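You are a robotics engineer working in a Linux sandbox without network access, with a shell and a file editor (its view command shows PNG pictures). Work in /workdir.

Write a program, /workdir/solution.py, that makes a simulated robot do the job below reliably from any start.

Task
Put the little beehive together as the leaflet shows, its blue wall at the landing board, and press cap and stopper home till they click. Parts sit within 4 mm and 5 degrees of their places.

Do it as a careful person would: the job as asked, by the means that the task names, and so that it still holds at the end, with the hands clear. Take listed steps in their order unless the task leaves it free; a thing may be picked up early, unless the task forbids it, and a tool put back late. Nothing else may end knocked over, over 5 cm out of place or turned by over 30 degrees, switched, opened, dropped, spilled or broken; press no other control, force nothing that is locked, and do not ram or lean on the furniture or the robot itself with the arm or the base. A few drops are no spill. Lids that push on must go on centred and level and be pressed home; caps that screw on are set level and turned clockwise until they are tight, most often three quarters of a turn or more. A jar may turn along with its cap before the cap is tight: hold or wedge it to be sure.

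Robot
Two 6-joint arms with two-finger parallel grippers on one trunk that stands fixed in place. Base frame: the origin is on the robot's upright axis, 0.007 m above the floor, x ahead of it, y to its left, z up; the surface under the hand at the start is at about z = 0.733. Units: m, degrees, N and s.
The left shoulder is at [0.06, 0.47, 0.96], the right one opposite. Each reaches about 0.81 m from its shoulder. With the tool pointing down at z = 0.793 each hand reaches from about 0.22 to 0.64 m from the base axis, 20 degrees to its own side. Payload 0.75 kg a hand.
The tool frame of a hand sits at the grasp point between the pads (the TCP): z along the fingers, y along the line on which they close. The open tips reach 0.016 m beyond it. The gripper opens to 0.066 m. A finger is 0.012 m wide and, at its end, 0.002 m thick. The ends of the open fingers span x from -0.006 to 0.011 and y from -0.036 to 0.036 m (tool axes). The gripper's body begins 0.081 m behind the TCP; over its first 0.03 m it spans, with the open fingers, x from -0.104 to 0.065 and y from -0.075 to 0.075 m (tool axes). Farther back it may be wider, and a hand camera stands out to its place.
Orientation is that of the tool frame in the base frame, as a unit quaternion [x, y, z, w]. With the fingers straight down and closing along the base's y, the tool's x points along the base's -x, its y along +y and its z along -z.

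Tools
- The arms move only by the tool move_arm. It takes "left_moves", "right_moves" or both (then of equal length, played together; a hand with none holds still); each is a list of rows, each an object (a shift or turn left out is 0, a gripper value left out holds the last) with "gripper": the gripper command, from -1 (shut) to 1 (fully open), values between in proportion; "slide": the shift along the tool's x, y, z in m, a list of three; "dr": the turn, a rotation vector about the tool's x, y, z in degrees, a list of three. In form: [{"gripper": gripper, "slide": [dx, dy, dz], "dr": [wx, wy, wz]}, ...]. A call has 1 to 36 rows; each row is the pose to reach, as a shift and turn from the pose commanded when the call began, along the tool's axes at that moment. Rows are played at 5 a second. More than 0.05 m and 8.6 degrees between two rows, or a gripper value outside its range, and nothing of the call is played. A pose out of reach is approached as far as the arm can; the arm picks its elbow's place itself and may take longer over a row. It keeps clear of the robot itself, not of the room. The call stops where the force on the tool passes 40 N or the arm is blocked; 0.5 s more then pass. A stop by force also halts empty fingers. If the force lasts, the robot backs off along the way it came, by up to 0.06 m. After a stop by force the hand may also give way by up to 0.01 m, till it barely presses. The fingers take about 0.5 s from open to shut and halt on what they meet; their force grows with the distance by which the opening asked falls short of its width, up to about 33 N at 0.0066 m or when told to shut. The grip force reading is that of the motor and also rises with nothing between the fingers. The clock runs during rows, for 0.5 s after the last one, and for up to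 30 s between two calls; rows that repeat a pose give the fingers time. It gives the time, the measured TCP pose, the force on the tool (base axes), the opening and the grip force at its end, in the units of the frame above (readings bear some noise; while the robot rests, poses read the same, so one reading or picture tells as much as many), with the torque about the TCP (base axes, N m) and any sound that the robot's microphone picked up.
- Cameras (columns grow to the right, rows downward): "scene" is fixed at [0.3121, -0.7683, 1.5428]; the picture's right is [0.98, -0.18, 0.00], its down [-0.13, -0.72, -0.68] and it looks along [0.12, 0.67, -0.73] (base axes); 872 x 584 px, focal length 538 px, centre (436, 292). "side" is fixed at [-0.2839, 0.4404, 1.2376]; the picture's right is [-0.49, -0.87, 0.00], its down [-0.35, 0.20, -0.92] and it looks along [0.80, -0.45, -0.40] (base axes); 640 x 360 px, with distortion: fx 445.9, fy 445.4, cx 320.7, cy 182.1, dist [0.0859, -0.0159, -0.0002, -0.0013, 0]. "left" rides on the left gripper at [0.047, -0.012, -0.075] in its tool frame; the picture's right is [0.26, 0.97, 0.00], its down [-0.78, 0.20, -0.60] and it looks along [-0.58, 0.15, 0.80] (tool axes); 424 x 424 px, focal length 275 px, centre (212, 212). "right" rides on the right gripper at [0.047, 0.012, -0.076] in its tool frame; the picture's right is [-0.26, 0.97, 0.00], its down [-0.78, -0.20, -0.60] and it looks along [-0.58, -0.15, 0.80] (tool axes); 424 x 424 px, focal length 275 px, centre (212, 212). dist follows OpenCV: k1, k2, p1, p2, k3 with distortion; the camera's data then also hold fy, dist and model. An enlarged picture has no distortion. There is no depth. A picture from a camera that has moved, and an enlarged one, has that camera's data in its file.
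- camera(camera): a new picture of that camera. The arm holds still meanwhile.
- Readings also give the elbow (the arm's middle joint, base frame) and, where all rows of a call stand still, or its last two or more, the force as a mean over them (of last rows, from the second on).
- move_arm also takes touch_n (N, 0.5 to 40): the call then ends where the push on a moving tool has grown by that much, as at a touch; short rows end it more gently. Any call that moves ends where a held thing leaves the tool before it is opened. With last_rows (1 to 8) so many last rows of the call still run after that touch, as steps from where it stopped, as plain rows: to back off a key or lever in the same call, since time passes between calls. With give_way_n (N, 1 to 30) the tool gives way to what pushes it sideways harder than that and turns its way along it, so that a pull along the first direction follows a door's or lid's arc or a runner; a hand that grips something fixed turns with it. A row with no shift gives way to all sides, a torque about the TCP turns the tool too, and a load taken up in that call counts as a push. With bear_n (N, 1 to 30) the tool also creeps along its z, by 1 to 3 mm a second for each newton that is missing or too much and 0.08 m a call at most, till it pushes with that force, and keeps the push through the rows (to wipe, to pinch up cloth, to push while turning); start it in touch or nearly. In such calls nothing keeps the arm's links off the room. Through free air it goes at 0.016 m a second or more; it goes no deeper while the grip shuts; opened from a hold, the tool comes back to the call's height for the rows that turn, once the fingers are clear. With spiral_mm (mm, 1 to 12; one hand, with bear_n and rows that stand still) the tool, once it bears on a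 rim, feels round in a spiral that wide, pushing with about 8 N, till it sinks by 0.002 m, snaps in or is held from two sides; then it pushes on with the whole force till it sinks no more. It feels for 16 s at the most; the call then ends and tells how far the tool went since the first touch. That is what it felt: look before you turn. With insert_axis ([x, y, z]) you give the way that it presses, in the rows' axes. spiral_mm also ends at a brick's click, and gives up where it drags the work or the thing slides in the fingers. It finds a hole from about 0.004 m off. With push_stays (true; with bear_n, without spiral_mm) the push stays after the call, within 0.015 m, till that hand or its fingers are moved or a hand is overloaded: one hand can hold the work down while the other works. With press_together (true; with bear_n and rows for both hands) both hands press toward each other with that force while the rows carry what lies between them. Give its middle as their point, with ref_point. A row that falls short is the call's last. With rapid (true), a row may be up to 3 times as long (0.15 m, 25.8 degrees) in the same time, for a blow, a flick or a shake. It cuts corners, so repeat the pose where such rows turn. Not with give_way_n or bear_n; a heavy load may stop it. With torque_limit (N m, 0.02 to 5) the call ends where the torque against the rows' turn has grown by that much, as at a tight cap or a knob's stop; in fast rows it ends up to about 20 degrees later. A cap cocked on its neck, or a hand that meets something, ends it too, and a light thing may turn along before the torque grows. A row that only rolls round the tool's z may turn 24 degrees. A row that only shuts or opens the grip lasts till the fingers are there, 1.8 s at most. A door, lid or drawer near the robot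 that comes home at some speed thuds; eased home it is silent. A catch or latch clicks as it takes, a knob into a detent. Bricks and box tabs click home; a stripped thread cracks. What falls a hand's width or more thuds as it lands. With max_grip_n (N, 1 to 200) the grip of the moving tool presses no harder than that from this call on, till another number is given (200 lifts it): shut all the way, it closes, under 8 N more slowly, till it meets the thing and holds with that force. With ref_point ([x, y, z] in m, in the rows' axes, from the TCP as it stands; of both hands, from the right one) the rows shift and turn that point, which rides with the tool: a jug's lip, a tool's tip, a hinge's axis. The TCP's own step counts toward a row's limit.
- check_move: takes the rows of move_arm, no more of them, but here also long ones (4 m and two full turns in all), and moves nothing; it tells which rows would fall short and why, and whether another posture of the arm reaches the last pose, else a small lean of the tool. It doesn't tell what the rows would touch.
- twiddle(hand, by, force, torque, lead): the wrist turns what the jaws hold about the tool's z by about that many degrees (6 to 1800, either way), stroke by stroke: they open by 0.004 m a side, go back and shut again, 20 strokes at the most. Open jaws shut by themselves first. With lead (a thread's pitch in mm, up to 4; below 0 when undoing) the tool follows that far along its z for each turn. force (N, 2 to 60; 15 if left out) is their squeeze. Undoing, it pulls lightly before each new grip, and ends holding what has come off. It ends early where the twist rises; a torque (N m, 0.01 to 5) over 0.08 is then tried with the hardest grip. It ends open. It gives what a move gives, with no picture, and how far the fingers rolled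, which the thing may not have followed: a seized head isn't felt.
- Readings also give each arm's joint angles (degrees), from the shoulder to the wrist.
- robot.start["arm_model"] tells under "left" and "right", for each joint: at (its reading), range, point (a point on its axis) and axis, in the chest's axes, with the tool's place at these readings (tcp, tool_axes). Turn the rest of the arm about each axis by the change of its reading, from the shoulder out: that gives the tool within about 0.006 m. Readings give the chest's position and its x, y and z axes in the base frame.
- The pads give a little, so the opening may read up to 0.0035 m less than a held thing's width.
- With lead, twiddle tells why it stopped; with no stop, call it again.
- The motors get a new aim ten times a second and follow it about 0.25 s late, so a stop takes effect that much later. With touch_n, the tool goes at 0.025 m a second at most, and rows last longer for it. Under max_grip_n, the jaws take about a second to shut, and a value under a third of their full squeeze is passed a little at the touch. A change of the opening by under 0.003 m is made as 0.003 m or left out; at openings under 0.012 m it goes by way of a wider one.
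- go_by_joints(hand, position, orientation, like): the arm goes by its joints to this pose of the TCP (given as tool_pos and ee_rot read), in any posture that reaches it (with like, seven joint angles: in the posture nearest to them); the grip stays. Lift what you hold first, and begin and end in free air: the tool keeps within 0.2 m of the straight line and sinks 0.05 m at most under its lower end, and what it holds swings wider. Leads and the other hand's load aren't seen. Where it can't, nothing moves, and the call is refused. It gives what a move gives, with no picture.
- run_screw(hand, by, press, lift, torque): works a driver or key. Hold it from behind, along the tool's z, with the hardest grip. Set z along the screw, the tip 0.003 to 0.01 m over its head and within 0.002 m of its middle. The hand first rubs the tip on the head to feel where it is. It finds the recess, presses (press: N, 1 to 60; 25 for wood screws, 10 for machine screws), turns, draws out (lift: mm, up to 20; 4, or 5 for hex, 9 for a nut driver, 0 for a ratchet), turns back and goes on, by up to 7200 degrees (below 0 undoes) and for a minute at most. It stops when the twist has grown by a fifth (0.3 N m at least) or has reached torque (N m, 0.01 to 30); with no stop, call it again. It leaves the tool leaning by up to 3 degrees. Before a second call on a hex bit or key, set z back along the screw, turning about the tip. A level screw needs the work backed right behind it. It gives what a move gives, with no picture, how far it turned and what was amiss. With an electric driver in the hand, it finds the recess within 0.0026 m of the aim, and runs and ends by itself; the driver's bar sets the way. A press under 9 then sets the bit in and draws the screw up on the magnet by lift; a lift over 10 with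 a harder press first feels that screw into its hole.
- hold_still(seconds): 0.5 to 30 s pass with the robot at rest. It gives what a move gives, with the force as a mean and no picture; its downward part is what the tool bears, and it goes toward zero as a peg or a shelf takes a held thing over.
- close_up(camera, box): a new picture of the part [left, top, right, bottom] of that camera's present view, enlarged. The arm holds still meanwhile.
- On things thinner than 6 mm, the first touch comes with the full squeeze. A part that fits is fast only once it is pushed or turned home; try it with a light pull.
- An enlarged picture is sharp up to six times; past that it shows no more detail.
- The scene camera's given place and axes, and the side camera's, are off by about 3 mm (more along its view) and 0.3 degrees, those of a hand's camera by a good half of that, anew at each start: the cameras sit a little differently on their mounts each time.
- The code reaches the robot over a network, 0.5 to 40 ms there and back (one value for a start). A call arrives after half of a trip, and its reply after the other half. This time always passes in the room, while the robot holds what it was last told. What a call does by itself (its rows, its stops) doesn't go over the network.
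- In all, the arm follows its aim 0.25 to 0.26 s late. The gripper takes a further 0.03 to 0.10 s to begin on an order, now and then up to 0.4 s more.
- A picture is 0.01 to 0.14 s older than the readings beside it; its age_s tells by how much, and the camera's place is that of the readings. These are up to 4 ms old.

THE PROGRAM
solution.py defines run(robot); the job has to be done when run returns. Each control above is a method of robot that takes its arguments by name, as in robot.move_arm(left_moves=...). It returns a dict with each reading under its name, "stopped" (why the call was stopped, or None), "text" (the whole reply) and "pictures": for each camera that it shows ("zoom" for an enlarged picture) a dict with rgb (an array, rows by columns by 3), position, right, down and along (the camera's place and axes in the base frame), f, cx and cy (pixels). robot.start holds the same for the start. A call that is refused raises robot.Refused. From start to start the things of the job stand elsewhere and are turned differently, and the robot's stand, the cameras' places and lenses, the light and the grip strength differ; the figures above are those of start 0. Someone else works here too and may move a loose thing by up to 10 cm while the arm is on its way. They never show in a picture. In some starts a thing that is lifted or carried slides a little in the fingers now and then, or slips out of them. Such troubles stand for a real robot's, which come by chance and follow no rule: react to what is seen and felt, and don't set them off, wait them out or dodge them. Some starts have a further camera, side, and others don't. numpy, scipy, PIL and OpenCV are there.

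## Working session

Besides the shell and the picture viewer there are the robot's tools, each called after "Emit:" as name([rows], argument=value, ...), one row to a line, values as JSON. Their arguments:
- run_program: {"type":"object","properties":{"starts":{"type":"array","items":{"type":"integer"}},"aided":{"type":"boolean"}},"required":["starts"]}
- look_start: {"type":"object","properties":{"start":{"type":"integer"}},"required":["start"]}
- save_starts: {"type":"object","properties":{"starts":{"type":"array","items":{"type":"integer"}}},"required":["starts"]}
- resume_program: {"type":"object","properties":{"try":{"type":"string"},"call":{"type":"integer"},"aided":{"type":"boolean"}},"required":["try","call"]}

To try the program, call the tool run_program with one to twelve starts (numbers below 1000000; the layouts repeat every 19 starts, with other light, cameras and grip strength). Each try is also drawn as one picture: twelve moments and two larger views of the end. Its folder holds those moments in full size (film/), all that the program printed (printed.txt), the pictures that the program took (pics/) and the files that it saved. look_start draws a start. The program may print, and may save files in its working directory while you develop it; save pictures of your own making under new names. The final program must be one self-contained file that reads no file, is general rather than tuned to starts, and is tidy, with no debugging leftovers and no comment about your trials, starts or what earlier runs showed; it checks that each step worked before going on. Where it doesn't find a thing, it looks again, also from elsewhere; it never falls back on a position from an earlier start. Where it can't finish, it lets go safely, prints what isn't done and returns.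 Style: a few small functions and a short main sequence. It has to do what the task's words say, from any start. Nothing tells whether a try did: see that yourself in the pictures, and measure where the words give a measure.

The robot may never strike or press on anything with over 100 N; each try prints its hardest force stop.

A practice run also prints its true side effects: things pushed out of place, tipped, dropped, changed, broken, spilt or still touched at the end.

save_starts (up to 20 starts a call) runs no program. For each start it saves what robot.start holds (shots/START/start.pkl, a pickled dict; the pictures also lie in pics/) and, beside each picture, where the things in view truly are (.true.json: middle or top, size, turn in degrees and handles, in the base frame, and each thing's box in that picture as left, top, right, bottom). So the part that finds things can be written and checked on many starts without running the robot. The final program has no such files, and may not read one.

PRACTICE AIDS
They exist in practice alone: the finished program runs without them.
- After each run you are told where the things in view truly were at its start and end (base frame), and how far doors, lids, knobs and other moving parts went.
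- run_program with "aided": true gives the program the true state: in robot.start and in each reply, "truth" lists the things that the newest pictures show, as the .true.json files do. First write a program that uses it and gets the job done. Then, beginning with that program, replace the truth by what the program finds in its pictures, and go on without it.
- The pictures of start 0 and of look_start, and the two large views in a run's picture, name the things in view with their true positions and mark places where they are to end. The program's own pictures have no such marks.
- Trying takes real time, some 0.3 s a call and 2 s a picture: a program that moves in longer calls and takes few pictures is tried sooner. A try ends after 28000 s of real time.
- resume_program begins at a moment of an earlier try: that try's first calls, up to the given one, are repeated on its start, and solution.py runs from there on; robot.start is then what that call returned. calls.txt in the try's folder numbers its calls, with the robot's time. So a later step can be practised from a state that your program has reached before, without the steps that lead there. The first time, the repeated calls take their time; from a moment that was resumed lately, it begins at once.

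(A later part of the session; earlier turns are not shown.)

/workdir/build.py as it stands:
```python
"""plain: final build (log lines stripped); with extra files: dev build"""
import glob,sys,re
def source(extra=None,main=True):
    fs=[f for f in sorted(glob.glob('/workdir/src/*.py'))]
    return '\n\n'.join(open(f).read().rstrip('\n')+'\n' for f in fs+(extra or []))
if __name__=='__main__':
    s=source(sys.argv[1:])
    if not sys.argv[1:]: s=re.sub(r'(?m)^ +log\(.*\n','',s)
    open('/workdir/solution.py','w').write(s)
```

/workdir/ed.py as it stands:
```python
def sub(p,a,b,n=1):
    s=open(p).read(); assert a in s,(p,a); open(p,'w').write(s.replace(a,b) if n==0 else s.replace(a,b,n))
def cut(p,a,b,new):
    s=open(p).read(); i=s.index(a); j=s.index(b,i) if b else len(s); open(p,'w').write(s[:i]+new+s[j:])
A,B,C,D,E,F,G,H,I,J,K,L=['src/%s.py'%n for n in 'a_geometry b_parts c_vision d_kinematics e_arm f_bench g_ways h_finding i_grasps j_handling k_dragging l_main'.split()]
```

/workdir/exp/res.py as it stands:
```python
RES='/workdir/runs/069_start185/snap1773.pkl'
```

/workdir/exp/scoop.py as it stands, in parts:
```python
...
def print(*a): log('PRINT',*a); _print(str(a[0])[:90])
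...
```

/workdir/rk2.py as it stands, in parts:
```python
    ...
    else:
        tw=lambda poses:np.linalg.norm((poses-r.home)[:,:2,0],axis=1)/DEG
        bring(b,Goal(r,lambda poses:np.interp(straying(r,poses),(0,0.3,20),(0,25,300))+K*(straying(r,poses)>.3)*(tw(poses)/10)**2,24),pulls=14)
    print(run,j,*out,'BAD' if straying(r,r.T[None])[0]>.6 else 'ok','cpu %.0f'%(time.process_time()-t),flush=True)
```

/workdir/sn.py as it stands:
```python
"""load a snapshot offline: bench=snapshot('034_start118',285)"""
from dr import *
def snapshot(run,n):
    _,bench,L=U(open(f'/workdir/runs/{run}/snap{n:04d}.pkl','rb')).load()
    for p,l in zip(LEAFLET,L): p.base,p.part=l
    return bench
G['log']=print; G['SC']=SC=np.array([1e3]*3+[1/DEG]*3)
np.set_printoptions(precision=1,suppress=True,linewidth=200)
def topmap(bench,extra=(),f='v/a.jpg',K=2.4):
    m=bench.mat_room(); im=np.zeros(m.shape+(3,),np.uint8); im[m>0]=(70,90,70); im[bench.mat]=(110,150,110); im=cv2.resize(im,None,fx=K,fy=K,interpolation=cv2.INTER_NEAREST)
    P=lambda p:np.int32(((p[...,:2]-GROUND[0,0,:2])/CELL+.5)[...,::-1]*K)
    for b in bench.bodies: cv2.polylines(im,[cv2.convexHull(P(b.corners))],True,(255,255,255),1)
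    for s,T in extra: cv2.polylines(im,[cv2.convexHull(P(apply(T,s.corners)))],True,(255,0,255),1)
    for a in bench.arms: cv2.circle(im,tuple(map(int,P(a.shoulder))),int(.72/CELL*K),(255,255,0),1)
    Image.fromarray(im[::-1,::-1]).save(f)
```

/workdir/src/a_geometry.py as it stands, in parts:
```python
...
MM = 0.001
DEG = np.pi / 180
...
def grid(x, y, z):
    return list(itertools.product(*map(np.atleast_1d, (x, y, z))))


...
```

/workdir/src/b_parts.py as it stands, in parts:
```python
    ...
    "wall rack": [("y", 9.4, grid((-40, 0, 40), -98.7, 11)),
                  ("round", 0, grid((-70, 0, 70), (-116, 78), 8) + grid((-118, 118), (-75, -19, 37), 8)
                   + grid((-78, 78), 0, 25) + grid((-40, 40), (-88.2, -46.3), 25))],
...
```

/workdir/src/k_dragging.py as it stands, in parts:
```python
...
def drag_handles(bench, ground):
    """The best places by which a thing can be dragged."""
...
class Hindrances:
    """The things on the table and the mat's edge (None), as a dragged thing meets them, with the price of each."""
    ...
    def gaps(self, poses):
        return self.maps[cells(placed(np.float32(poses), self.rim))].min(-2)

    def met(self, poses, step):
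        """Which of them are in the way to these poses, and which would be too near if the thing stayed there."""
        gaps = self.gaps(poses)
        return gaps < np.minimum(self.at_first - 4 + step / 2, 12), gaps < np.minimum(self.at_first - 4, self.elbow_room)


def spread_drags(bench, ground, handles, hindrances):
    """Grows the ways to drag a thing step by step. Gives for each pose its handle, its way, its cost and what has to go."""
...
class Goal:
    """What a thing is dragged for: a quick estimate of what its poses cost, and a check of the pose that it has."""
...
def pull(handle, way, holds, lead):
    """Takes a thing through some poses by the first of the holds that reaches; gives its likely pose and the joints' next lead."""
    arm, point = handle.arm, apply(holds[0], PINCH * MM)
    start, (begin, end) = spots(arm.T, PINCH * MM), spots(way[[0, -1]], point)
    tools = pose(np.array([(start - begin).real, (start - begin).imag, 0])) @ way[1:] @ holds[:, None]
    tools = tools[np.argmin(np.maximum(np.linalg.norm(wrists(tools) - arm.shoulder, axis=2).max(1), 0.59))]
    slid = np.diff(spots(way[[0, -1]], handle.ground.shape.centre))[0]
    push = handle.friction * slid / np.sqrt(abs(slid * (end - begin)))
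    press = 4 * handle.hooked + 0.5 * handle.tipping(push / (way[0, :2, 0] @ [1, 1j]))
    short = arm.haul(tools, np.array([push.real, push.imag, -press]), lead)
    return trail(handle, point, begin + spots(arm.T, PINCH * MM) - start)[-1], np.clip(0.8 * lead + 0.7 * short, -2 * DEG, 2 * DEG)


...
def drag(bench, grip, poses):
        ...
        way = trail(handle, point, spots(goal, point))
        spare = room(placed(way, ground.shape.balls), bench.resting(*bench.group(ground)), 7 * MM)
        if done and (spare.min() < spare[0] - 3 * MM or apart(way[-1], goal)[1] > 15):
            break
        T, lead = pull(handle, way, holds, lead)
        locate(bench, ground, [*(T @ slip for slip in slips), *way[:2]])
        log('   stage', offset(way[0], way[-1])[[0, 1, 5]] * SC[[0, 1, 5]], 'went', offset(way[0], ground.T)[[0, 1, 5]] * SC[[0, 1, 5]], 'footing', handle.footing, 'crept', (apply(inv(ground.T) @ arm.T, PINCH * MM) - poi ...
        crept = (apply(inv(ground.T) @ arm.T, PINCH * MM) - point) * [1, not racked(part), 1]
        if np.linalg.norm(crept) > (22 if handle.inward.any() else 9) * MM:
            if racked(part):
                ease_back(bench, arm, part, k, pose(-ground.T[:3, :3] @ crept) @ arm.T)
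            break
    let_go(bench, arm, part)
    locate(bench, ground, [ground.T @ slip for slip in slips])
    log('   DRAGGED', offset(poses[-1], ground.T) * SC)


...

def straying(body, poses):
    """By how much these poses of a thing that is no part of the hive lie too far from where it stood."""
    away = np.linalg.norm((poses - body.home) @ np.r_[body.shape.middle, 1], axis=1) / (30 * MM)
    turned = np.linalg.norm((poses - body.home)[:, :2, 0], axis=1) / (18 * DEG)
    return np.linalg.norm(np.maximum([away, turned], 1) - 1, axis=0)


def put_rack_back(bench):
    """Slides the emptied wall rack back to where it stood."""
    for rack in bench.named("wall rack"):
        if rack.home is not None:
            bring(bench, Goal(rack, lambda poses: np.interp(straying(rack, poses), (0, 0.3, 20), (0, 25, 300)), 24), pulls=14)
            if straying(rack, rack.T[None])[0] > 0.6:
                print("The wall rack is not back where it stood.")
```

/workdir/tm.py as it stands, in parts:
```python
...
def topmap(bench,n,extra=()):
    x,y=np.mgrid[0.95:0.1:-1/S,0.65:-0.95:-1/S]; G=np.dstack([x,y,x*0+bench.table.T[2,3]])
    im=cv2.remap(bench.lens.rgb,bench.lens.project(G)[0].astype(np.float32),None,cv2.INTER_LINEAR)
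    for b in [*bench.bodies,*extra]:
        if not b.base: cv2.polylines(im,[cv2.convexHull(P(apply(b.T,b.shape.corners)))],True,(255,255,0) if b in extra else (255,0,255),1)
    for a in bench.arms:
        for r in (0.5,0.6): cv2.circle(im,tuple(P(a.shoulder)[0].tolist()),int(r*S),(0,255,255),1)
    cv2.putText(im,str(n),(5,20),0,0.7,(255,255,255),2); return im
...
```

```bash
cd /workdir && export OMP_NUM_THREADS=1 OPENBLAS_NUM_THREADS=1 && cat >> rk2.py <<'E'
    if straying(r,r.T[None])[0]>.6 and os.environ.get('SHOW'):
        H=drag_handles(b,r); hi=Hindrances(b,r,[]); print('   gaps',hi.gaps(r.T))
        if H:
          poses, choice, ways, cost, struck = map(np.concatenate, zip(*spread_drags(b, r, H, hi))); s=straying(r,poses)
          print('   now %.1f'%straying(r,r.T[None])[0],*['%s(%.0f,%.0f):%d/%.1f'%(h.arm.side[0],*h.point[:2]*1e3,(choice==j).sum(),s[choice==j].min(initial=9)) for j,h in enumerate(H)])
        topmap(b,[(r.shape,r.home)],'v/t.png',K=3); IMS=globals().get('IMS',[])+[np.array(Image.open('v/t.png'))[200:600,420:860]]
if 'IMS' in globals():
    while len(IMS)%4: IMS.append(IMS[0]*0)
    Image.fromarray(np.vstack([np.hstack(IMS[i:i+4]) for i in range(0,len(IMS),4)])).save('v/a.jpg',quality=90)
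E
SHOW=1 timeout 280 python3 rk2.py 3 6 069_start201:1792 069_start185:1773 | grep -v " ok "
```

```text
069_start201 0 236/6 141/-14 80/-19 62/-18 BAD cpu 7
   gaps [36 99 84 16]
   now 1.1 l(40,-88):1246/1.2 l(-40,-88):20/0.9 l(0,-116):7/1.2 l(118,-75):27/0.3 l(40,-46):1655/1.1 l(-70,-116):8/1.2 l(40,-99):928/0.1 l(0,-99):1498/0.3 l(-40,-99):1008/0.4
069_start201 2 240/2 132/-15 99/-13 BAD cpu 4
   gaps [34 99 74 30]
   now 2.3 l(40,-88):1303/2.3 l(-40,-88):30/1.5 l(70,-116):16/2.1 l(-0,-116):7/2.3 l(40,-46):1646/2.2 l(118,-75):33/1.0 l(-70,-116):7/2.4 r(118,-19):4/1.8 l(40,-99):2596/1.2 l(-0,-99):1308/1.3 l(-40,-99):2326/1.3
069_start201 3 245/4 140/-12 87/-18 BAD cpu 4
   gaps [25 99 75 28]
   now 1.9 l(40,-88):773/1.9 l(-40,-88):10/1.5 l(-0,-116):2/2.1 l(118,-75):9/1.3 l(40,-46):843/2.0 l(-70,-116):1/2.3 r(118,-75):13/1.3 l(70,-116):10/1.9 l(40,-99):3182/0.8 l(-0,-99):1239/0.9 l(-40,-99):2033/1.0
069_start201 4 248/23 195/5 165/4 122/-7 101/-11 BAD cpu 7
   gaps [28 99 84 39]
   now 2.4 l(40,-88):1266/2.3 l(-40,-88):38/1.2 l(-0,-116):4/2.5 l(70,-116):8/2.3 l(-70,-116):8/2.5 l(40,-46):1505/2.3 r(118,-75):12/1.4 r(118,-19):1/1.9 l(118,-75):8/1.4 l(40,-99):2482/1.7 l(-0,-99):1497/1.0 l(-40,-99):1749/1.0
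069_start201 5 258/4 133/-18 107/-16 BAD cpu 4
   gaps [31 99 65 28]
   now 2.6 l(40,-88):1250/2.6 l(-40,-88):15/1.9 l(40,-46):1682/2.6 l(70,-116):19/2.4 l(118,-75):21/1.5 l(-70,-116):6/2.7 l(-0,-116):6/2.6 r(118,-19):4/2.1 l(40,-99):2960/1.6 l(-0,-99):1634/1.6 l(-40,-99):1703/1.7
069_start185 2 122/32 BAD cpu 0
   gaps [16 99 99 23]
   now 3.2 l(-118,-75):0/9.0 l(-118,-19):0/9.0 r(0,-116):0/9.0 l(-70,-116):1/3.0
069_start185 4 123/52 BAD cpu 1
   gaps [11 99 99 25]
   now 3.6 l(-118,-19):0/9.0 l(-118,37):0/9.0 r(-70,-116):1/3.3 r(-40,-88):168/0.0 r(-0,-116):0/9.0
```

View /workdir/v/a.jpg

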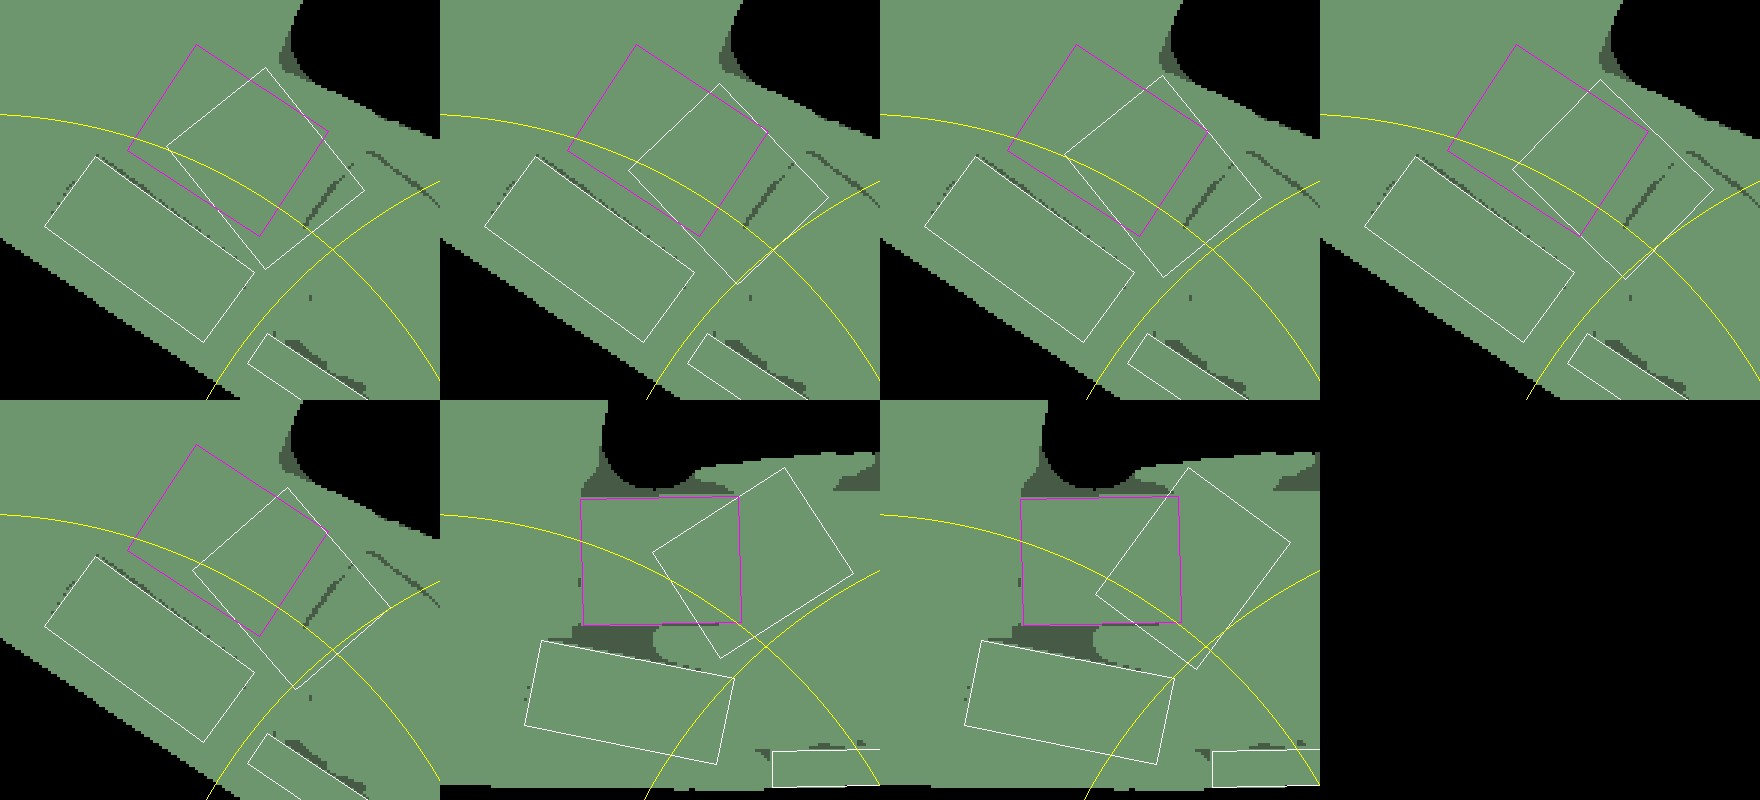

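```bash
cd /workdir && export OMP_NUM_THREADS=1 OPENBLAS_NUM_THREADS=1 && cat > /tmp/e.py <<'E'
from ed import *
sub('src/b_parts.py','grid((-70, 0, 70), (-116, 78), 8) + grid((-118, 118), (-75, -19, 37), 8)','grid((-90, -45, 0, 45, 90), (-116, 78), 8) + grid((-118, 118), (-80, -50, -19, 45), 8)')
sub('rk2.py',"(tw(poses)/10)**2,24),pulls=14)","(tw(poses)/10)**2,24*b.urgency),pulls=14)")
sub('rk2.py',"        tw=lambda","        b.urgency=int(os.environ.get('U',1)); G['MARGIN']=float(os.environ.get('M',12))\n        tw=lambda")
sub('src/k_dragging.py','step / 2, 12)','step / 2, MARGIN)')
E
PYTHONPATH=$PYTHONPATH:/workdir python3 /tmp/e.py; cat dev.py | head; for c in "0 4 12" "0 4 3" "2 4 12" "2 4 3"; do set -- $c; echo K $1 U $2 M $3; U=$2 M=$3 timeout 280 python3 rk2.py $1 6 069_start201:1792 069_start185:1773 | cut -c10-; done
```

```text
import glob,json,pickle,time,sys
for _f in sorted(glob.glob('/workdir/src/*.py')): exec(compile(open(_f).read(),_f,'exec'))
from PIL import Image
from mont import mont
from tr import things
np.set_printoptions(precision=2,suppress=True,linewidth=200)
def loadpic(f):
    f=f.replace('.png','');p=json.load(open(f+'.json'));p['rgb']=np.array(Image.open(f+'.png').convert('RGB'));return p
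def overlay(view,bodies,others=(),k=1,spacing=3):
    im=cv2.resize(view.rgb,None,fx=k,fy=k,interpolation=cv2.INTER_CUBIC)
K 0 U 4 M 12
201 0 236/6 120/-25 BAD cpu 6
201 1 223/10 101/-25 78/-26 BAD cpu 4
201 2 240/2 147/-17 120/-25 99/-26 BAD cpu 6
201 3 245/4 124/-23 BAD cpu 3
201 4 248/23 167/-3 106/-23 49/-27 BAD cpu 6
201 5 258/4 135/-17 100/-22 62/-23 35/-24 ok cpu 7
185 0 116/36 25/21 ok cpu 1
185 1 114/38 36/22 28/18 ok cpu 2
185 2 122/32 BAD cpu 0
185 3 123/25 33/-14 ok cpu 1
185 4 123/52 BAD cpu 1
185 5 136/33 29/13 ok cpu 1
K 0 U 4 M 3
201 0 236/6 125/-20 42/-35 BAD cpu 7
201 1 223/10 103/-24 70/-24 49/-27 BAD cpu 5
201 2 240/2 145/-19 75/-32 BAD cpu 4
201 3 245/4 129/-21 88/-21 26/-21 ok cpu 4
201 4 248/23 153/-4 85/-20 63/-21 32/-20 ok cpu 6
201 5 258/4 205/-7 117/-27 64/-29 BAD cpu 6
185 0 116/36 27/19 ok cpu 1
185 1 114/38 22/18 ok cpu 1
185 2 122/32 BAD cpu 0
185 3 123/25 22/-15 ok cpu 1
185 4 123/52 BAD cpu 1
185 5 136/33 38/19 ok cpu 1
K 2 U 4 M 12
201 0 236/6 122/-22 91/-23 69/-23 BAD cpu 8
201 1 223/10 131/-12 108/-12 81/-16 62/-12 32/-15 ok cpu 7
201 2 240/2 132/-15 99/-13 68/-15 39/-19 30/-18 ok cpu 7
201 3 245/4 120/-15 96/-16 75/-17 52/-17 30/-17 ok cpu 7
201 4 248/23 152/-14 123/-19 100/-20 BAD cpu 6
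201 5 258/4 146/-21 125/-16 95/-16 72/-16 53/-16 38/-18 ok cpu 8
185 0 116/36 21/21 ok cpu 1
185 1 114/38 29/18 ok cpu 1
185 2 122/32 BAD cpu 0
185 3 123/25 39/-1 ok cpu 1
185 4 123/52 BAD cpu 1
185 5 136/33 42/16 26/8 ok cpu 2
K 2 U 4 M 3
201 0 236/6 115/-22 56/-22 45/-21 ok cpu 8
201 1 223/10 119/-14 90/-16 56/-20 BAD cpu 5
201 2 240/2 122/-19 77/-21 40/-21 21/-20 ok cpu 5
201 3 245/4 116/-16 79/-17 45/-20 ok cpu 5
201 4 248/23 147/-0 76/-5 27/-12 ok cpu 4
201 5 258/4 127/-16 88/-17 58/-21 BAD cpu 6
185 0 116/36 21/19 ok cpu 1
185 1 114/38 29/24 19/17 ok cpu 3
185 2 122/32 119/22 BAD cpu 0
185 3 123/25 20/-2 ok cpu 1
185 4 123/52 BAD cpu 1
185 5 136/33 40/19 31/17 ok cpu 3
```

```bash
cd /workdir && export OMP_NUM_THREADS=1 OPENBLAS_NUM_THREADS=1 && for c in "4 4 12" "4 4 6" "8 4 12" "8 4 6" "5 8 4"; do set -- $c; echo K $1 U $2 M $3; U=$2 M=$3 timeout 280 python3 rk2.py $1 10 069_start201:1792 | cut -c14-; done
```

```text
K 4 U 4 M 12
0 236/6 142/-14 92/-16 77/-15 57/-16 39/-18 32/-17 ok cpu 10
1 223/10 117/-13 78/-16 62/-13 20/-16 ok cpu 5
2 240/2 144/-11 99/-14 78/-15 55/-14 28/-16 ok cpu 7
3 245/4 149/-13 121/-11 99/-10 71/-11 26/-16 ok cpu 7
4 248/23 157/-1 119/-2 87/-5 29/-13 ok cpu 5
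5 258/4 147/-15 111/-16 81/-16 67/-13 29/-17 ok cpu 7
6 228/20 128/-2 93/-5 22/-14 ok cpu 4
7 231/4 148/-9 109/-12 89/-5 43/-11 24/-15 ok cpu 7
8 261/-7 177/-15 143/-12 102/-14 93/-11 52/-13 27/-17 ok cpu 8
9 233/-10 137/-19 131/-8 91/-10 30/-16 ok cpu 5
K 4 U 4 M 6
0 236/6 138/-14 72/-19 BAD cpu 6
1 223/10 122/-12 82/-15 50/-19 BAD cpu 5
2 240/2 155/-14 116/-11 70/-18 32/-20 ok cpu 5
3 245/4 141/-14 94/-16 63/-18 36/-20 ok cpu 6
4 248/23 152/0 90/-5 28/-15 ok cpu 4
5 258/4 139/-14 95/-16 73/-12 26/-17 ok cpu 5
6 228/20 112/-5 63/-13 31/-18 ok cpu 4
7 231/4 149/-6 89/-13 59/-16 40/-19 22/-18 ok cpu 7
8 261/-7 165/-20 132/-18 108/-15 52/-20 68/-11 33/-16 ok cpu 8
9 233/-10 155/-16 132/-4 82/-11 33/-15 ok cpu 6
K 8 U 4 M 12
0 236/6 289/15 295/26 283/44 264/40 277/32 251/28 228/37 148/9 66/-2 25/-10 ok cpu 17
1 223/10 112/-11 96/-6 63/-6 24/-12 ok cpu 5
2 240/2 287/15 148/-8 92/-7 78/-7 29/-14 ok cpu 7
3 245/4 270/15 251/35 224/39 126/-1 97/1 BAD cpu 9
4 248/23 161/2 180/17 112/4 77/-3 39/-19 32/-18 ok cpu 8
5 258/4 291/10 303/13 303/23 310/25 274/39 253/32 272/31 253/35 228/26 246/31 274/37 235/36 195/30 73/7 BAD cpu 21
6 228/20 135/-1 73/-8 28/-16 ok cpu 4
7 231/4 151/-12 134/-1 96/-10 97/-3 52/-10 28/-13 ok cpu 8
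8 261/-7 305/4 283/-6 211/-7 156/-8 102/-7 82/-7 21/-12 ok cpu 10
9 233/-10 255/-3 198/-3 147/-6 104/-9 84/-3 38/-16 ok cpu 8
K 8 U 4 M 6
0 236/6 143/-12 125/-1 75/-8 34/-16 ok cpu 8
1 223/10 149/-9 103/-7 87/-5 33/-15 ok cpu 5
2 240/2 286/15 321/20 283/37 248/33 148/4 103/2 68/-2 30/-6 ok cpu 11
3 245/4 226/0 258/2 190/-2 89/-12 26/-17 ok cpu 6
4 248/23 176/-1 197/16 77/1 31/-6 ok cpu 5
5 258/4 274/18 293/24 247/23 151/-10 140/-6 106/-7 75/-7 32/-14 ok cpu 11
6 228/20 130/-3 83/-3 46/-5 31/-11 ok cpu 5
7 231/4 152/-7 130/-2 95/-6 40/-17 27/-17 ok cpu 7
8 261/-7 302/6 302/11 271/17 322/16 275/33 263/25 246/26 184/-5 238/8 180/5 111/-5 32/-14 ok cpu 17
9 233/-10 249/-3 289/26 252/46 233/35 199/29 66/3 28/-11 ok cpu 10
K 5 U 8 M 4
0 236/6 145/-12 91/-12 78/-10 33/-16 ok cpu 7
1 223/10 124/-16 89/-16 65/-12 29/-16 ok cpu 5
2 240/2 143/-9 113/-2 61/-7 29/-11 ok cpu 5
3 245/4 133/-12 116/-4 68/-8 32/-13 ok cpu 5
4 248/23 136/-4 75/-12 16/-17 ok cpu 4
5 258/4 151/-15 123/-6 75/-11 32/-17 ok cpu 5
6 228/20 114/-2 48/-12 30/-16 ok cpu 4
7 231/4 133/-12 160/2 184/20 80/5 31/-7 ok cpu 7
8 261/-7 318/4 174/-13 197/3 239/23 73/-12 31/-15 ok cpu 8
9 233/-10 268/-4 205/-3 132/-9 97/-7 28/-15 ok cpu 7
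```

```bash
cd /workdir && export OMP_NUM_THREADS=1 OPENBLAS_NUM_THREADS=1 && cat > /tmp/e.py <<'E'
from ed import *
p='src/k_dragging.py'
sub(p,'step / 2, MARGIN)','step / 2, 12)')
sub(p,'''def straying(body, poses):
    """By how much these poses of a thing that is no part of the hive lie too far from where it stood."""
    away = np.linalg.norm((poses - body.home) @ np.r_[body.shape.middle, 1], axis=1) / (30 * MM)
    turned = np.linalg.norm((poses - body.home)[:, :2, 0], axis=1) / (18 * DEG)
    return np.linalg.norm(np.maximum([away, turned], 1) - 1, axis=0)
''','''def skew(body, poses):
    return np.linalg.norm((poses - body.home)[:, :2, 0], axis=1) / DEG


def straying(body, poses):
    """By how much these poses of a thing that is no part of the hive lie too far from where it stood."""
    away = np.linalg.norm((poses - body.home) @ np.r_[body.shape.middle, 1], axis=1) / MM
    return np.linalg.norm(np.maximum([away / 30, skew(body, poses) / 18], 1) - 1, axis=0)


def homing_cost(rack, poses):
    """What poses cost on the rack's way back; turned far, it would jam between its neighbours."""
    astray = straying(rack, poses)
    return np.interp(astray, (0, 0.3, 20), (0, 100, 1200)) + (astray > 0.3) * (skew(rack, poses) / 2.5) ** 2
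'''.replace('astray','beyond'))
sub(p,'Goal(rack, lambda poses: np.interp(straying(rack, poses), (0, 0.3, 20), (0, 25, 300)), 24)','Goal(rack, functools.partial(homing_cost, rack), 96)')
sub(p,'''    push = handle.friction * slid / np.sqrt(abs(slid * (end - begin)))''','''    push = (handle.friction + 2.5 * handle.hooked) * slid / np.sqrt(abs(slid * (end - begin)))''')
E
PYTHONPATH=$PYTHONPATH:/workdir python3 /tmp/e.py; grep -n "skew" src/*.py | grep -v askew | cut -c1-110; python3 rk2.py -1 3 069_start201:1792 069_start185:1773 068_start198:1756 069_start192:1418 069_start195:1565 069_start199:1506 069_start200:1525; echo "RES='/workdir/runs/069_start201/snap1792.pkl'" > exp/res.py && python3 build.py exp/devkit.py exp/go.py exp/res.py
```

```text
src/k_dragging.py:462:def skew(body, poses):
src/k_dragging.py:469:    return np.linalg.norm(np.maximum([away / 30, skew(body, poses) / 18], 1) - 1, axis=0
src/k_dragging.py:475:    return np.interp(beyond, (0, 0.3, 20), (0, 100, 1200)) + (beyond > 0.3) * (skew(rack
src/k_flat.py:76:        self.skew, (ahead, aside, _) = apart(part.T, foot @ squared)[1], apply(inv(foot), par
src/k_flat.py:77:        missing = -np.array([ahead + length / 2 + 9 + 0.6 * self.skew, aside, 0]) * MM
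src/k_flat.py:98:        return self.far + (self.skew / 20) ** 2 + self.hand(bench)[0] + later_pick_cost(bench
src/k_flat.py:127:        rims = plan.rims[:4] if plan.skew > 12 else plan.rims
069_start201 0 236/6 142/-14 92/-16 77/-15 57/-16 39/-18 32/-17 ok cpu 10
069_start201 1 223/10 117/-13 78/-16 62/-13 20/-16 ok cpu 5
069_start201 2 240/2 144/-11 99/-14 78/-15 55/-14 28/-16 ok cpu 6
069_start185 0 116/36 35/21 ok cpu 1
069_start185 1 114/38 27/22 ok cpu 0
The wall rack is not back where it stood.
069_start185 2 122/32 BAD cpu 0
068_start198 0 30/18 ok cpu 0
068_start198 1 25/22 ok cpu 0
068_start198 2 29/14 ok cpu 0
069_start192 0 54/-17 33/-12 ok cpu 1
069_start192 1 53/-14 26/-2 ok cpu 1
069_start192 2 50/-21 26/-16 ok cpu 1
069_start195 0 92/-40 33/-24 23/-16 ok cpu 3
069_start195 1 104/-37 30/-12 ok cpu 1
069_start195 2 85/-44 12/-27 20/-21 ok cpu 3
069_start199 0 67/34 32/20 ok cpu 1
069_start199 1 54/37 26/20 ok cpu 1
069_start199 2 72/30 25/19 ok cpu 1
069_start200 0 34/11 ok cpu 0
069_start200 1 29/7 ok cpu 0
069_start200 2 23/14 ok cpu 0
```

Emit:
resume_program(try="069_start201", call=1792, aided=true)

```text
start 201: the program ran to its end; ended at 1795 s after 193 calls; force stops 0; side effects: none; picture: runs/082_start201/film.png
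truly, at the start (base frame, m): hive floor middle [0.594, -0.09, 0.813], turned -127.0 degrees; blue front wall middle [0.766, 0.121, 0.804], turned -123.0 degrees; white back wall middle [0.808, 0.093, 0.804], turned -123.0 degrees; end wall middle [0.728, 0.146, 0.804], turned -123.0 degrees; end wall middle [0.692, 0.169, 0.804], turned -123.0 degrees; yellow entrance slide middle [0.414, -0.212, 0.754], turned 126.0 degrees; green vent slide middle [0.528, 0.047, 0.748], turned 96.0 degrees; comb frame middle [0.671, 0.323, 0.794], turned -126.0 degrees; comb frame middle [0.645, 0.287, 0.794], turned -126.0 degrees; comb frame middle [0.619, 0.252, 0.794], turned -126.0 degrees; comb frame middle [0.593, 0.216, 0.794], turned -126.0 degrees; black feeder middle [0.566, 0.178, 0.794], turned -126.0 degrees; sugar slab middle [0.539, 0.141, 0.789], turned -126.0 degrees; crown board middle [0.243, -0.262, 0.757], turned -115.0 degrees; queen cage middle [0.383, 0.041, 0.78], turned 149.0 degrees; hive roof middle [0.413, -0.391, 0.779], turned -139.0 degrees
truly, at the end (base frame, m): hive floor middle [0.397, -0.32, 0.813], turned -101.0 degrees; blue front wall middle [0.349, -0.309, 0.828], turned -101.0 degrees; white back wall middle [0.472, -0.334, 0.828], turned 79.0 degrees; end wall middle [0.39, -0.421, 0.828], turned -11.0 degrees; end wall middle [0.43, -0.223, 0.828], turned 169.0 degrees; yellow entrance slide middle [0.334, -0.307, 0.815], turned -101.0 degrees; green vent slide middle [0.487, -0.337, 0.815], turned 79.0 degrees; comb frame middle [0.425, -0.254, 0.828], turned -101.0 degrees; comb frame middle [0.404, -0.355, 0.828], turned -101.0 degrees; comb frame middle [0.419, -0.287, 0.828], turned -101.0 degrees; comb frame middle [0.411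, -0.321, 0.828], turned 78.0 degrees; black feeder middle [0.398, -0.39, 0.828], turned -102.0 degrees; sugar slab middle [0.398, -0.39, 0.827], turned -101.0 degrees; crown board middle [0.411, -0.322, 0.882], turned -101.0 degrees; queen cage middle [0.415, -0.305, 0.858], turned 120.0 degrees; hive roof middle [0.411, -0.322, 0.902], turned -102.0 degrees
missing []
```

```bash
cd /workdir; mkdir -p old/src_ctx21a && cp src/*.py old/src_ctx21a/; grep -E "drag plan|DRAGGED|PRINT|PINCH|SNAP|stage|hauled|short" runs/082_start201/log.txt | cut -c1-150 | head -50; export OMP_NUM_THREADS=1 OPENBLAS_NUM_THREADS=1; mkdir -p runs/tmp_201/film runs/tmp_201/pics runs/tmp_185/film runs/tmp_185/pics; for p in "201 082" "185 081"; do set -- $p; cp runs/069_start$1/pics/000_scene.json runs/tmp_$1/pics/; cp $(ls runs/069_start$1/film/*.png | head -1) runs/tmp_$1/film/a.png; cp $(ls runs/$2_start$1/film/*.png | tail -1) runs/tmp_$1/film/b.png; done; python3 top.py tmp_185:.732,.138,-89,.797 tmp_201:.766,.121,-123,.804; rm -r runs/tmp_201 runs/tmp_185
```

```text
[1792 1507] SNAP TIDY call 1792 clock 1630.6
[1792 1511]    drag plan wall rack merit 323.1 from 472.5 [  2.1 109.4 -22.3] 10 of 10 try 3 21793 []
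[1793 1515] PINCH left wall rack lean 0 at [-40.  -88.2  25. ] z [ 0.   0.7 -0.7] y [-1.  0.  0.] 0.0 q [-45.9  65.   46.5  29.3  28.2 -40. ]
[1808 1535]    hauled [ 1.1  4.7 -4. ] read [ 2.  -8.1  3.4] gap 0.0 short [ 6.  13.3 -7.5  0.2  0.3  0.2]
[1816 1546]    stage [  6.6  34.4 -14.4] went [15.4 25.3 -5.9] footing 0.09 crept [-1.7  7.5 14.4]
[1817 1549]    hauled [ 0.8  5.  -4. ] read [-1.6 -0.5  5.2] gap 0.0 short [-15.  -28.9   9.6  -0.6  -0.2  -3.1]
[1824 1556]    stage [  4.8  42.9 -13.1] went [-0.7 -0.4  0. ] footing 0.09 crept [-95.8   1.5  -6.6]
[1832 1564]    DRAGGED [ 15.1 -84.9  -0.3   0.    0.   16.3]
[1832 1565]    drag plan wall rack merit 308.7 from 407.3 [ -7.1  88.8 -16.6] 7 of 7 try 4 12497 []
[1832 1565] PINCH left wall rack lean 0 at [-40.  -88.2  25. ] z [ 0.   0.7 -0.7] y [-1.  0.  0.] 0.0 q [-40.4  63.4  50.   14.3  22.5 -18.6]
[1846 1582]    hauled [-0.5  5.4 -4. ] read [  9.4 -10.1   0.6] gap 0.0 short [ 2.7  6.4 -7.5 -0.   0.3  0.1]
[1854 1592]    stage [-5.9 51.  -8.7] went [-8.  35.6 -5.8] footing 0.09 crept [-4.9 -1.3  7.4]
[1855 1597]    hauled [ 0.4  5.4 -4. ] read [-10.8  -5.8  15.1] gap 0.0 short [ 9.2 22.9 -6.8  0.6  0.5  0.6]
[1863 1609]    stage [  1.8  52.7 -10.4] went [ 2.6 32.1 -3.7] footing 0.09 crept [-5.  -0.9  7.5]
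[1872 1620]    DRAGGED [  2.9 -17.3   0.8   0.    0.    6.4]
[1872 1621]    drag plan wall rack merit 252.0 from 306.9 [16.2 35.6 -4.6] 3 of 3 try 13 13417 []
[1872 1621] PINCH left wall rack lean 0 at [-40.  -46.3  25. ] z [ 0.   0.7 -0.7] y [-1.  0.  0.] 0.0 q [-31.2  64.7  47.  -19.8  25.2  26.5]
[1885 1636]    hauled [ 2.6  5.  -4. ] read [-8.4 -0.9  8.2] gap 0.0 short [-10.1  -9.1  -3.6   0.6   0.1  -1.7]
[1892 1644]    stage [17.6 35.1 -4.1] went [24.8 39.2 -2.7] footing 0.09 crept [-6.8  7.7 18.3]
[1900 1653]    DRAGGED [ 7.8  4.1 -1.   0.   0.   1.9]
[1900 1654]    drag plan wall rack merit 179.3 from 229.6 [51.6 -6.7  8.6] 4 of 4 try 3 8271 []
[1900 1654] PINCH left wall rack lean 0 at [  90. -116.    8.] z [ 0.   0.5 -0.9] y [-1.  0.  0.] 0.0 q [-38.2  51.8  70.3  -7.8  28.3  13.3]
[1911 1669]    hauled [ 3.  -0.5 -0. ] read [-16.1  12.    4. ] gap 0.0 short [-8.  -2.1 -1.5 -0.1  0.6 -0.4]
[1916 1676]    stage [51.5 -6.2  8.7] went [ 39.4 -22.6  12.2] footing 0.09 crept [-33.2  -2.7  10.4]
[1925 1686]    DRAGGED [-10.6 -17.2  -0.7   0.    0.    3.9]
[1925 1687]    drag plan wall rack merit 131.2 from 214.8 [-15.7  64.5  -7.7] 5 of 5 try 2 906 []
[1925 1687] PINCH left wall rack lean 0 at [-40.  -88.2  25. ] z [ 0.   0.7 -0.7] y [-1.  0.  0.] 0.0 q [-29.5  63.4  50.   -6.8  21.8   8.9]
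[1938 1702]    hauled [-1.1  5.5 -4. ] read [ 8.1 -8.9 -0.3] gap 0.0 short [ 2.4  5.2 -5.7  0.2  0.1  0.2]
[1945 1713]    stage [-6.  26.8 -3.2] went [-6.3 19.8 -1.7] footing 0.09 crept [0.6 1.2 5.3]
[1946 1716]    hauled [-0.8  5.5 -4. ] read [ 8.6 -8.9  1.1] gap 0.0 short [ 0.6  4.  -5.7 -0.   0.6 -0. ]
[1953 1725]    stage [-7.9 44.9 -5.3] went [-7.1 39.4 -4. ] footing 0.09 crept [-1.4  1.   5.7]
[1961 1734]    DRAGGED [ 3.4 -3.2  1.   0.   0.   1.5]
[1961 1735]    drag plan wall rack merit 0.0 from 127.8 [17.9 12.5 -5.7] 2 of 2 try 0 3504 []
[1961 1735] PINCH left wall rack lean 0 at [118. -80.   8.] z [ 0.   0.5 -0.9] y [-1.  0.  0.] 0.0 q [-38.9  61.3  50.8  -0.4  37.9   0.7]
[1973 1747]    hauled [ 2.3  1.6 -0. ] read [ 12.  -12.2  -3.6] gap 0.0 short [ 0.3  3.2 -2.2  0.4 -0.   0. ]
[1977 1753]    stage [18.5 12.3 -5.8] went [15.7  4.7 -5.3] footing 0.09 crept [ 5.3 -1.   3.7]
[1984 1759]    DRAGGED [ 1.  -5.9 -4.2  0.   0.   0.1]
[1985 1762] SNAP END call 1985 clock 1794.8
[1985 1762] PRINT missing []
tmp_185 fit 1.00 shift 40 mm turn 22
tmp_201 fit 0.97 shift 33 mm turn -12
```

View /workdir/v/a.jpg

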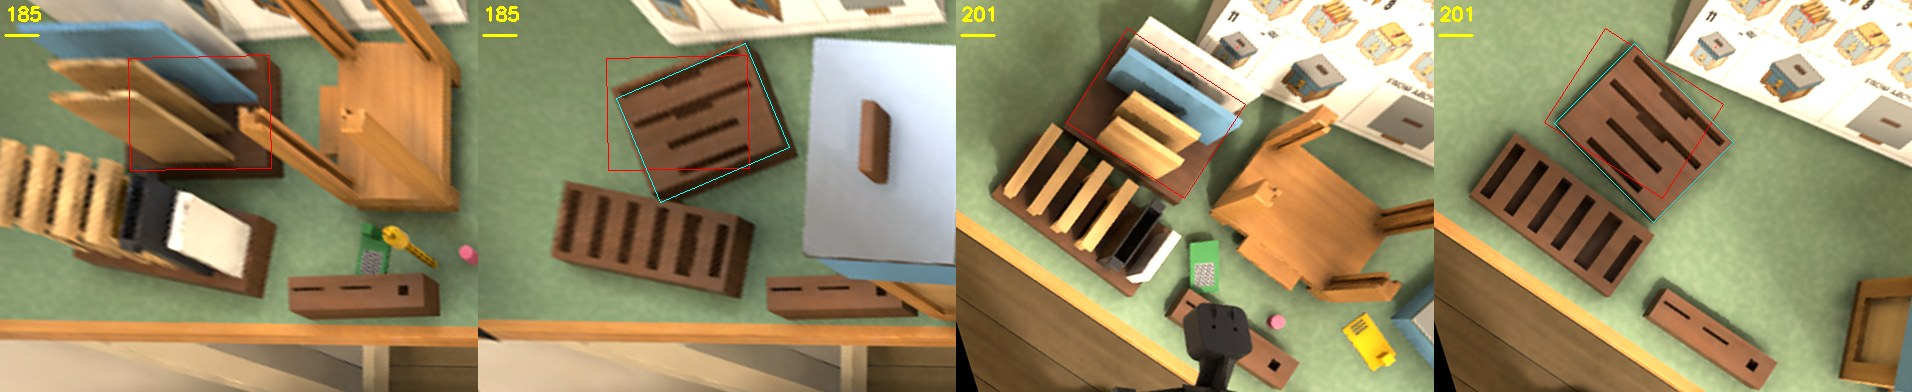

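```bash
cd /workdir && export OMP_NUM_THREADS=1 OPENBLAS_NUM_THREADS=1 && cat > /tmp/e.py <<'E'
from ed import *
sub('src/k_dragging.py','(22 if handle.inward.any() else 9) * MM','(13 if handle.hooked else 22 if handle.inward.any() else 9) * MM')
E
PYTHONPATH=$PYTHONPATH:/workdir python3 /tmp/e.py; cp src/*.py old/src_ctx21a/; diff src/k_flat.py old/src_ctx19/k_flat.py; grep -n "def plate" -A8 src/a_geometry.py; grep -n "QUARTER_TURNS =" -A2 src/*.py; grep -n "def lying" -A12 src/h_finding.py; grep -n "def look_among" -A32 src/h_finding.py; grep -n "def resting\|def obstacles\|def loose\|def lose\|def group" -A5 src/f_bench.py; sed -n 120,135p src/f_bench.py; cat src/g_ways.py | grep -n "^def " -A1
```

```text
88,90c88,90
<         hands = [pose(rotation=self.rims[0, :3, :3]) @ turn("z", yaw) @ turn("y", 180 - lean) @ turn("x", sway) @ turn("z", 90 * s)
<                  @ shift(y=29 * s) @ shift(*-PINCH)
<                  for yaw, lean, sway, s in itertools.product((-12, 0, 12), (18, 24), (-12, 0, 12), (-1, 1))]
---
>         hands = [pose(rotation=self.rims[0, :3, :3]) @ turn("z", yaw) @ turn("y", 180 - lean) @ shift(z=-abs(sway) / 16)
>                  @ turn("x", sway) @ turn("z", 90 * s) @ shift(y=29 * s) @ shift(*-PINCH)
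>                  for yaw, lean, sway, s in itertools.product((-12, 0, 12), (18, 24, 30, 36), range(-48, 49, 12), (-1, 1))]
135:def plate(x, y, height, paint, bevel):
136-    """An upright plate with bevels round its top and its foot."""
137-    return Solid(grid((-x, x), (-y, y), (bevel, height - bevel)) + grid((bevel - x, x - bevel), (bevel - y, y - bevel), (0, height)), paint)
138-
139-
140-def disc(radius, z, paint, x=0.0, bevel=0.0, taper=0.0):
141-    """A cylinder; the bevel takes off its upper edge and the taper its lower one."""
142-    rings = [(radius - taper, z[0]), (radius, z[0] + taper), (radius, z[1] - bevel), (radius - bevel, z[1])]
143-    return Solid([(x + r * np.cos(a), r * np.sin(a), h) for r, h in rings
src/h_finding.py:4:QUARTER_TURNS = Rotation.create_group("O").as_matrix()
src/h_finding.py-5-
src/h_finding.py-6-
7:def lying(shape):
8-    """The attitudes in which a shape can rest on a table, each with its middle over the origin."""
9-    hull, found = Solid(shape.corners / MM, "mat"), []
10-    for *normal, distance in hull.planes:
11-        T = pose((0, 0, -distance), Rotation.align_vectors([-UP], [normal])[0].as_matrix())
12-        T = pose(-apply(T, shape.middle) * [1, 1, 0]) @ T
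13-        corners = apply(T, hull.corners)
14-        foot = cv2.convexHull(np.float32(corners[corners[:, 2] < 0.05 * MM, :2] / MM))
15-        steadiness = cv2.pointPolygonTest(foot, (0, 0), True) * MM / apply(T, shape.middle)[2]
16-        found.append((steadiness, T))
17-    kept = []
18-    for steadiness, T in sorted(found, key=lambda item: -item[0]):
19-        if steadiness > 0.03 and all(T[2, :3] @ other[2, :3] < 0.6 for other in kept):
162:def look_among(bench, part, guesses, seats=()):
163-    """Looks which of several guessed poses a part has; gives its support."""
164-    return bench.look(part, around(np.vstack([apply(T, part.shape.corners) for T in guesses]), 0), 3, guesses, seats)[part]
165-
166-
167-def mistaken(bench, body, share, count):
168-    """Whether a body that shows poorly is found slid along a side, or turned if it has fallen, with some edges still in line."""
169-    was, sides = body.T, [side for side in np.eye(3) if abs(body.T[2, :3] @ side) < 0.1 and not body.base]
170-    changes = [shift(*step * side) for side in sides for step in range(-100, 101, 20) if 0 < abs(step) * MM < body.shape.radius]
171-    changes += lookalikes(body.shape, False) if body.fallen else []
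172-    if changes and share < (0.36 if body.shape.radius > 0.1 else 0.3) and count > 100:
173-        if np.less(look_among(bench, body, [was, *was @ changes]), (share + 0.05, 100)).any():
174-            move(bench.group(body), was)
175-    return np.greater(apart(was, body.T), (20, 45)).any()
176-
177-
178-def agreement(view, bodies, others):
179-    """How well the colours agree where the bodies should show, and the share of them that shows."""
180-    corners = view.project(np.vstack([body.corners for body in bodies]))[0]
181-    lattice = corners.min(0) + np.mgrid[0:1:32j, 0:1:32j].T * np.ptp(corners, axis=0)
182-    pixels = lattice.reshape(-1, 2)
183-    depth, owner, paint, _ = trace(view, pixels, bodies)
184-    shown = (owner >= 0) & (owner < len(bodies)) & view.shows(pixels) & (depth < trace(view, pixels, others)[0] + 2 * MM)
185-    fits = view.paints(lattice).reshape(len(pixels), -1)[shown, paint[shown]]
186-    return np.minimum(fits * 3, 1).sum() / (shown.sum() + 3), min(shown.mean() / 0.55, 1)
187-
188-
189-def attitudes_of(name, fallen):
190-    """How a thing may stand, lie or lean when it is laid out, or when it may have fallen."""
191-    shape = SHAPES[name]
192-    if "slide" in name:
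193-        return [*lying(shape)[:4 if fallen else 2], shift(z=19) @ turn("x", 53) @ pose(-shape.middle)]
194-    return lying(shape) if fallen and name not in STANDS else [pose(-shape.middle * [1, 1, 0])]
91:    def resting(self, *left_out):
92-        return [body for body in self.bodies if body.base not in self.arms and body not in left_out]
93-
94:    def loose(self):
95-        """The parts that lie by themselves on the table."""
96-        return [body for body in self.bodies if not body.base and body.name not in STANDS]
97-
98:    def obstacles(self, *left_out):
99-        return [TRUNK, self.table, *self.resting(*left_out)]
100-
101:    def group(self, base):
102-        return [base, *(body for body in self.bodies if body.base is base)]
103-
104:    def lose(self, body):
105-        """Forgets where a body is, with all that it bears."""
106-        body.base, body.fallen, body.doubts = None, body.name not in STANDS, 0
107-        self.lost.append(self.group(body))
108-        self.bodies = [other for other in self.bodies if other not in self.lost[-1]]
109-
        for arm in self.arms:
            arm.listen(reply)
        return View(reply["pictures"][owner.side if points is None else "zoom"], lens, self.limbs())

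    def leeway(self, body, scale=1.0):
        """The play of a body on what bears it."""
        if body.base in self.arms:
            hand = body.base.T
            return Play([body], spread((2, 0.7, 2), (3, 3, 1), hand) * scale, apply(hand, PINCH * MM))
        if body.base:
            lean = 0.7 if body.base.name == "floor" else 2
            return Play([body], spread(0.7, (lean, lean, 0.7)) * scale, body.T[:3, 3])
        if body.T[2, 2] < 0.99:
            return Play([body], spread((2, 2, 1), 2) * scale, body.middle)
        return Play(self.group(body), spread((1.2, 1.2, 0.4 / np.sqrt(scale)), (0, 0, 0.06 / body.shape.radius)) * scale)

3:def joint_way(arm, start, end):
4-    """Postures from one to another, a row apart, easing in and out."""
--
11:def clearance(bench, arm, postures, gap=None, left_out=()):
12-    """The room that an arm and its load have at each posture."""
--
17:def detours(random):
18-    """Ways to leave a tool pose: up or back at first, then at random."""
--
26:def free_way(arm, start, end, clear, random):
27-    """Postures that link two others by clear stretches, grown from both ends."""
--
47:def wend(bench, arm, T, gap=None):
48-    """Takes a hand to a pose by a way that keeps clear of everything."""
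--
65:def park(bench, arm, *coming):
66-    """Folds an arm out of the other's way and of its coming postures; the camera faces the table, and a load stays over it."""
--
76:def travel(bench, arm, T, gap=None):
77-    """Takes a hand to a pose; the other arm, if idle, makes room for it to work there."""
```

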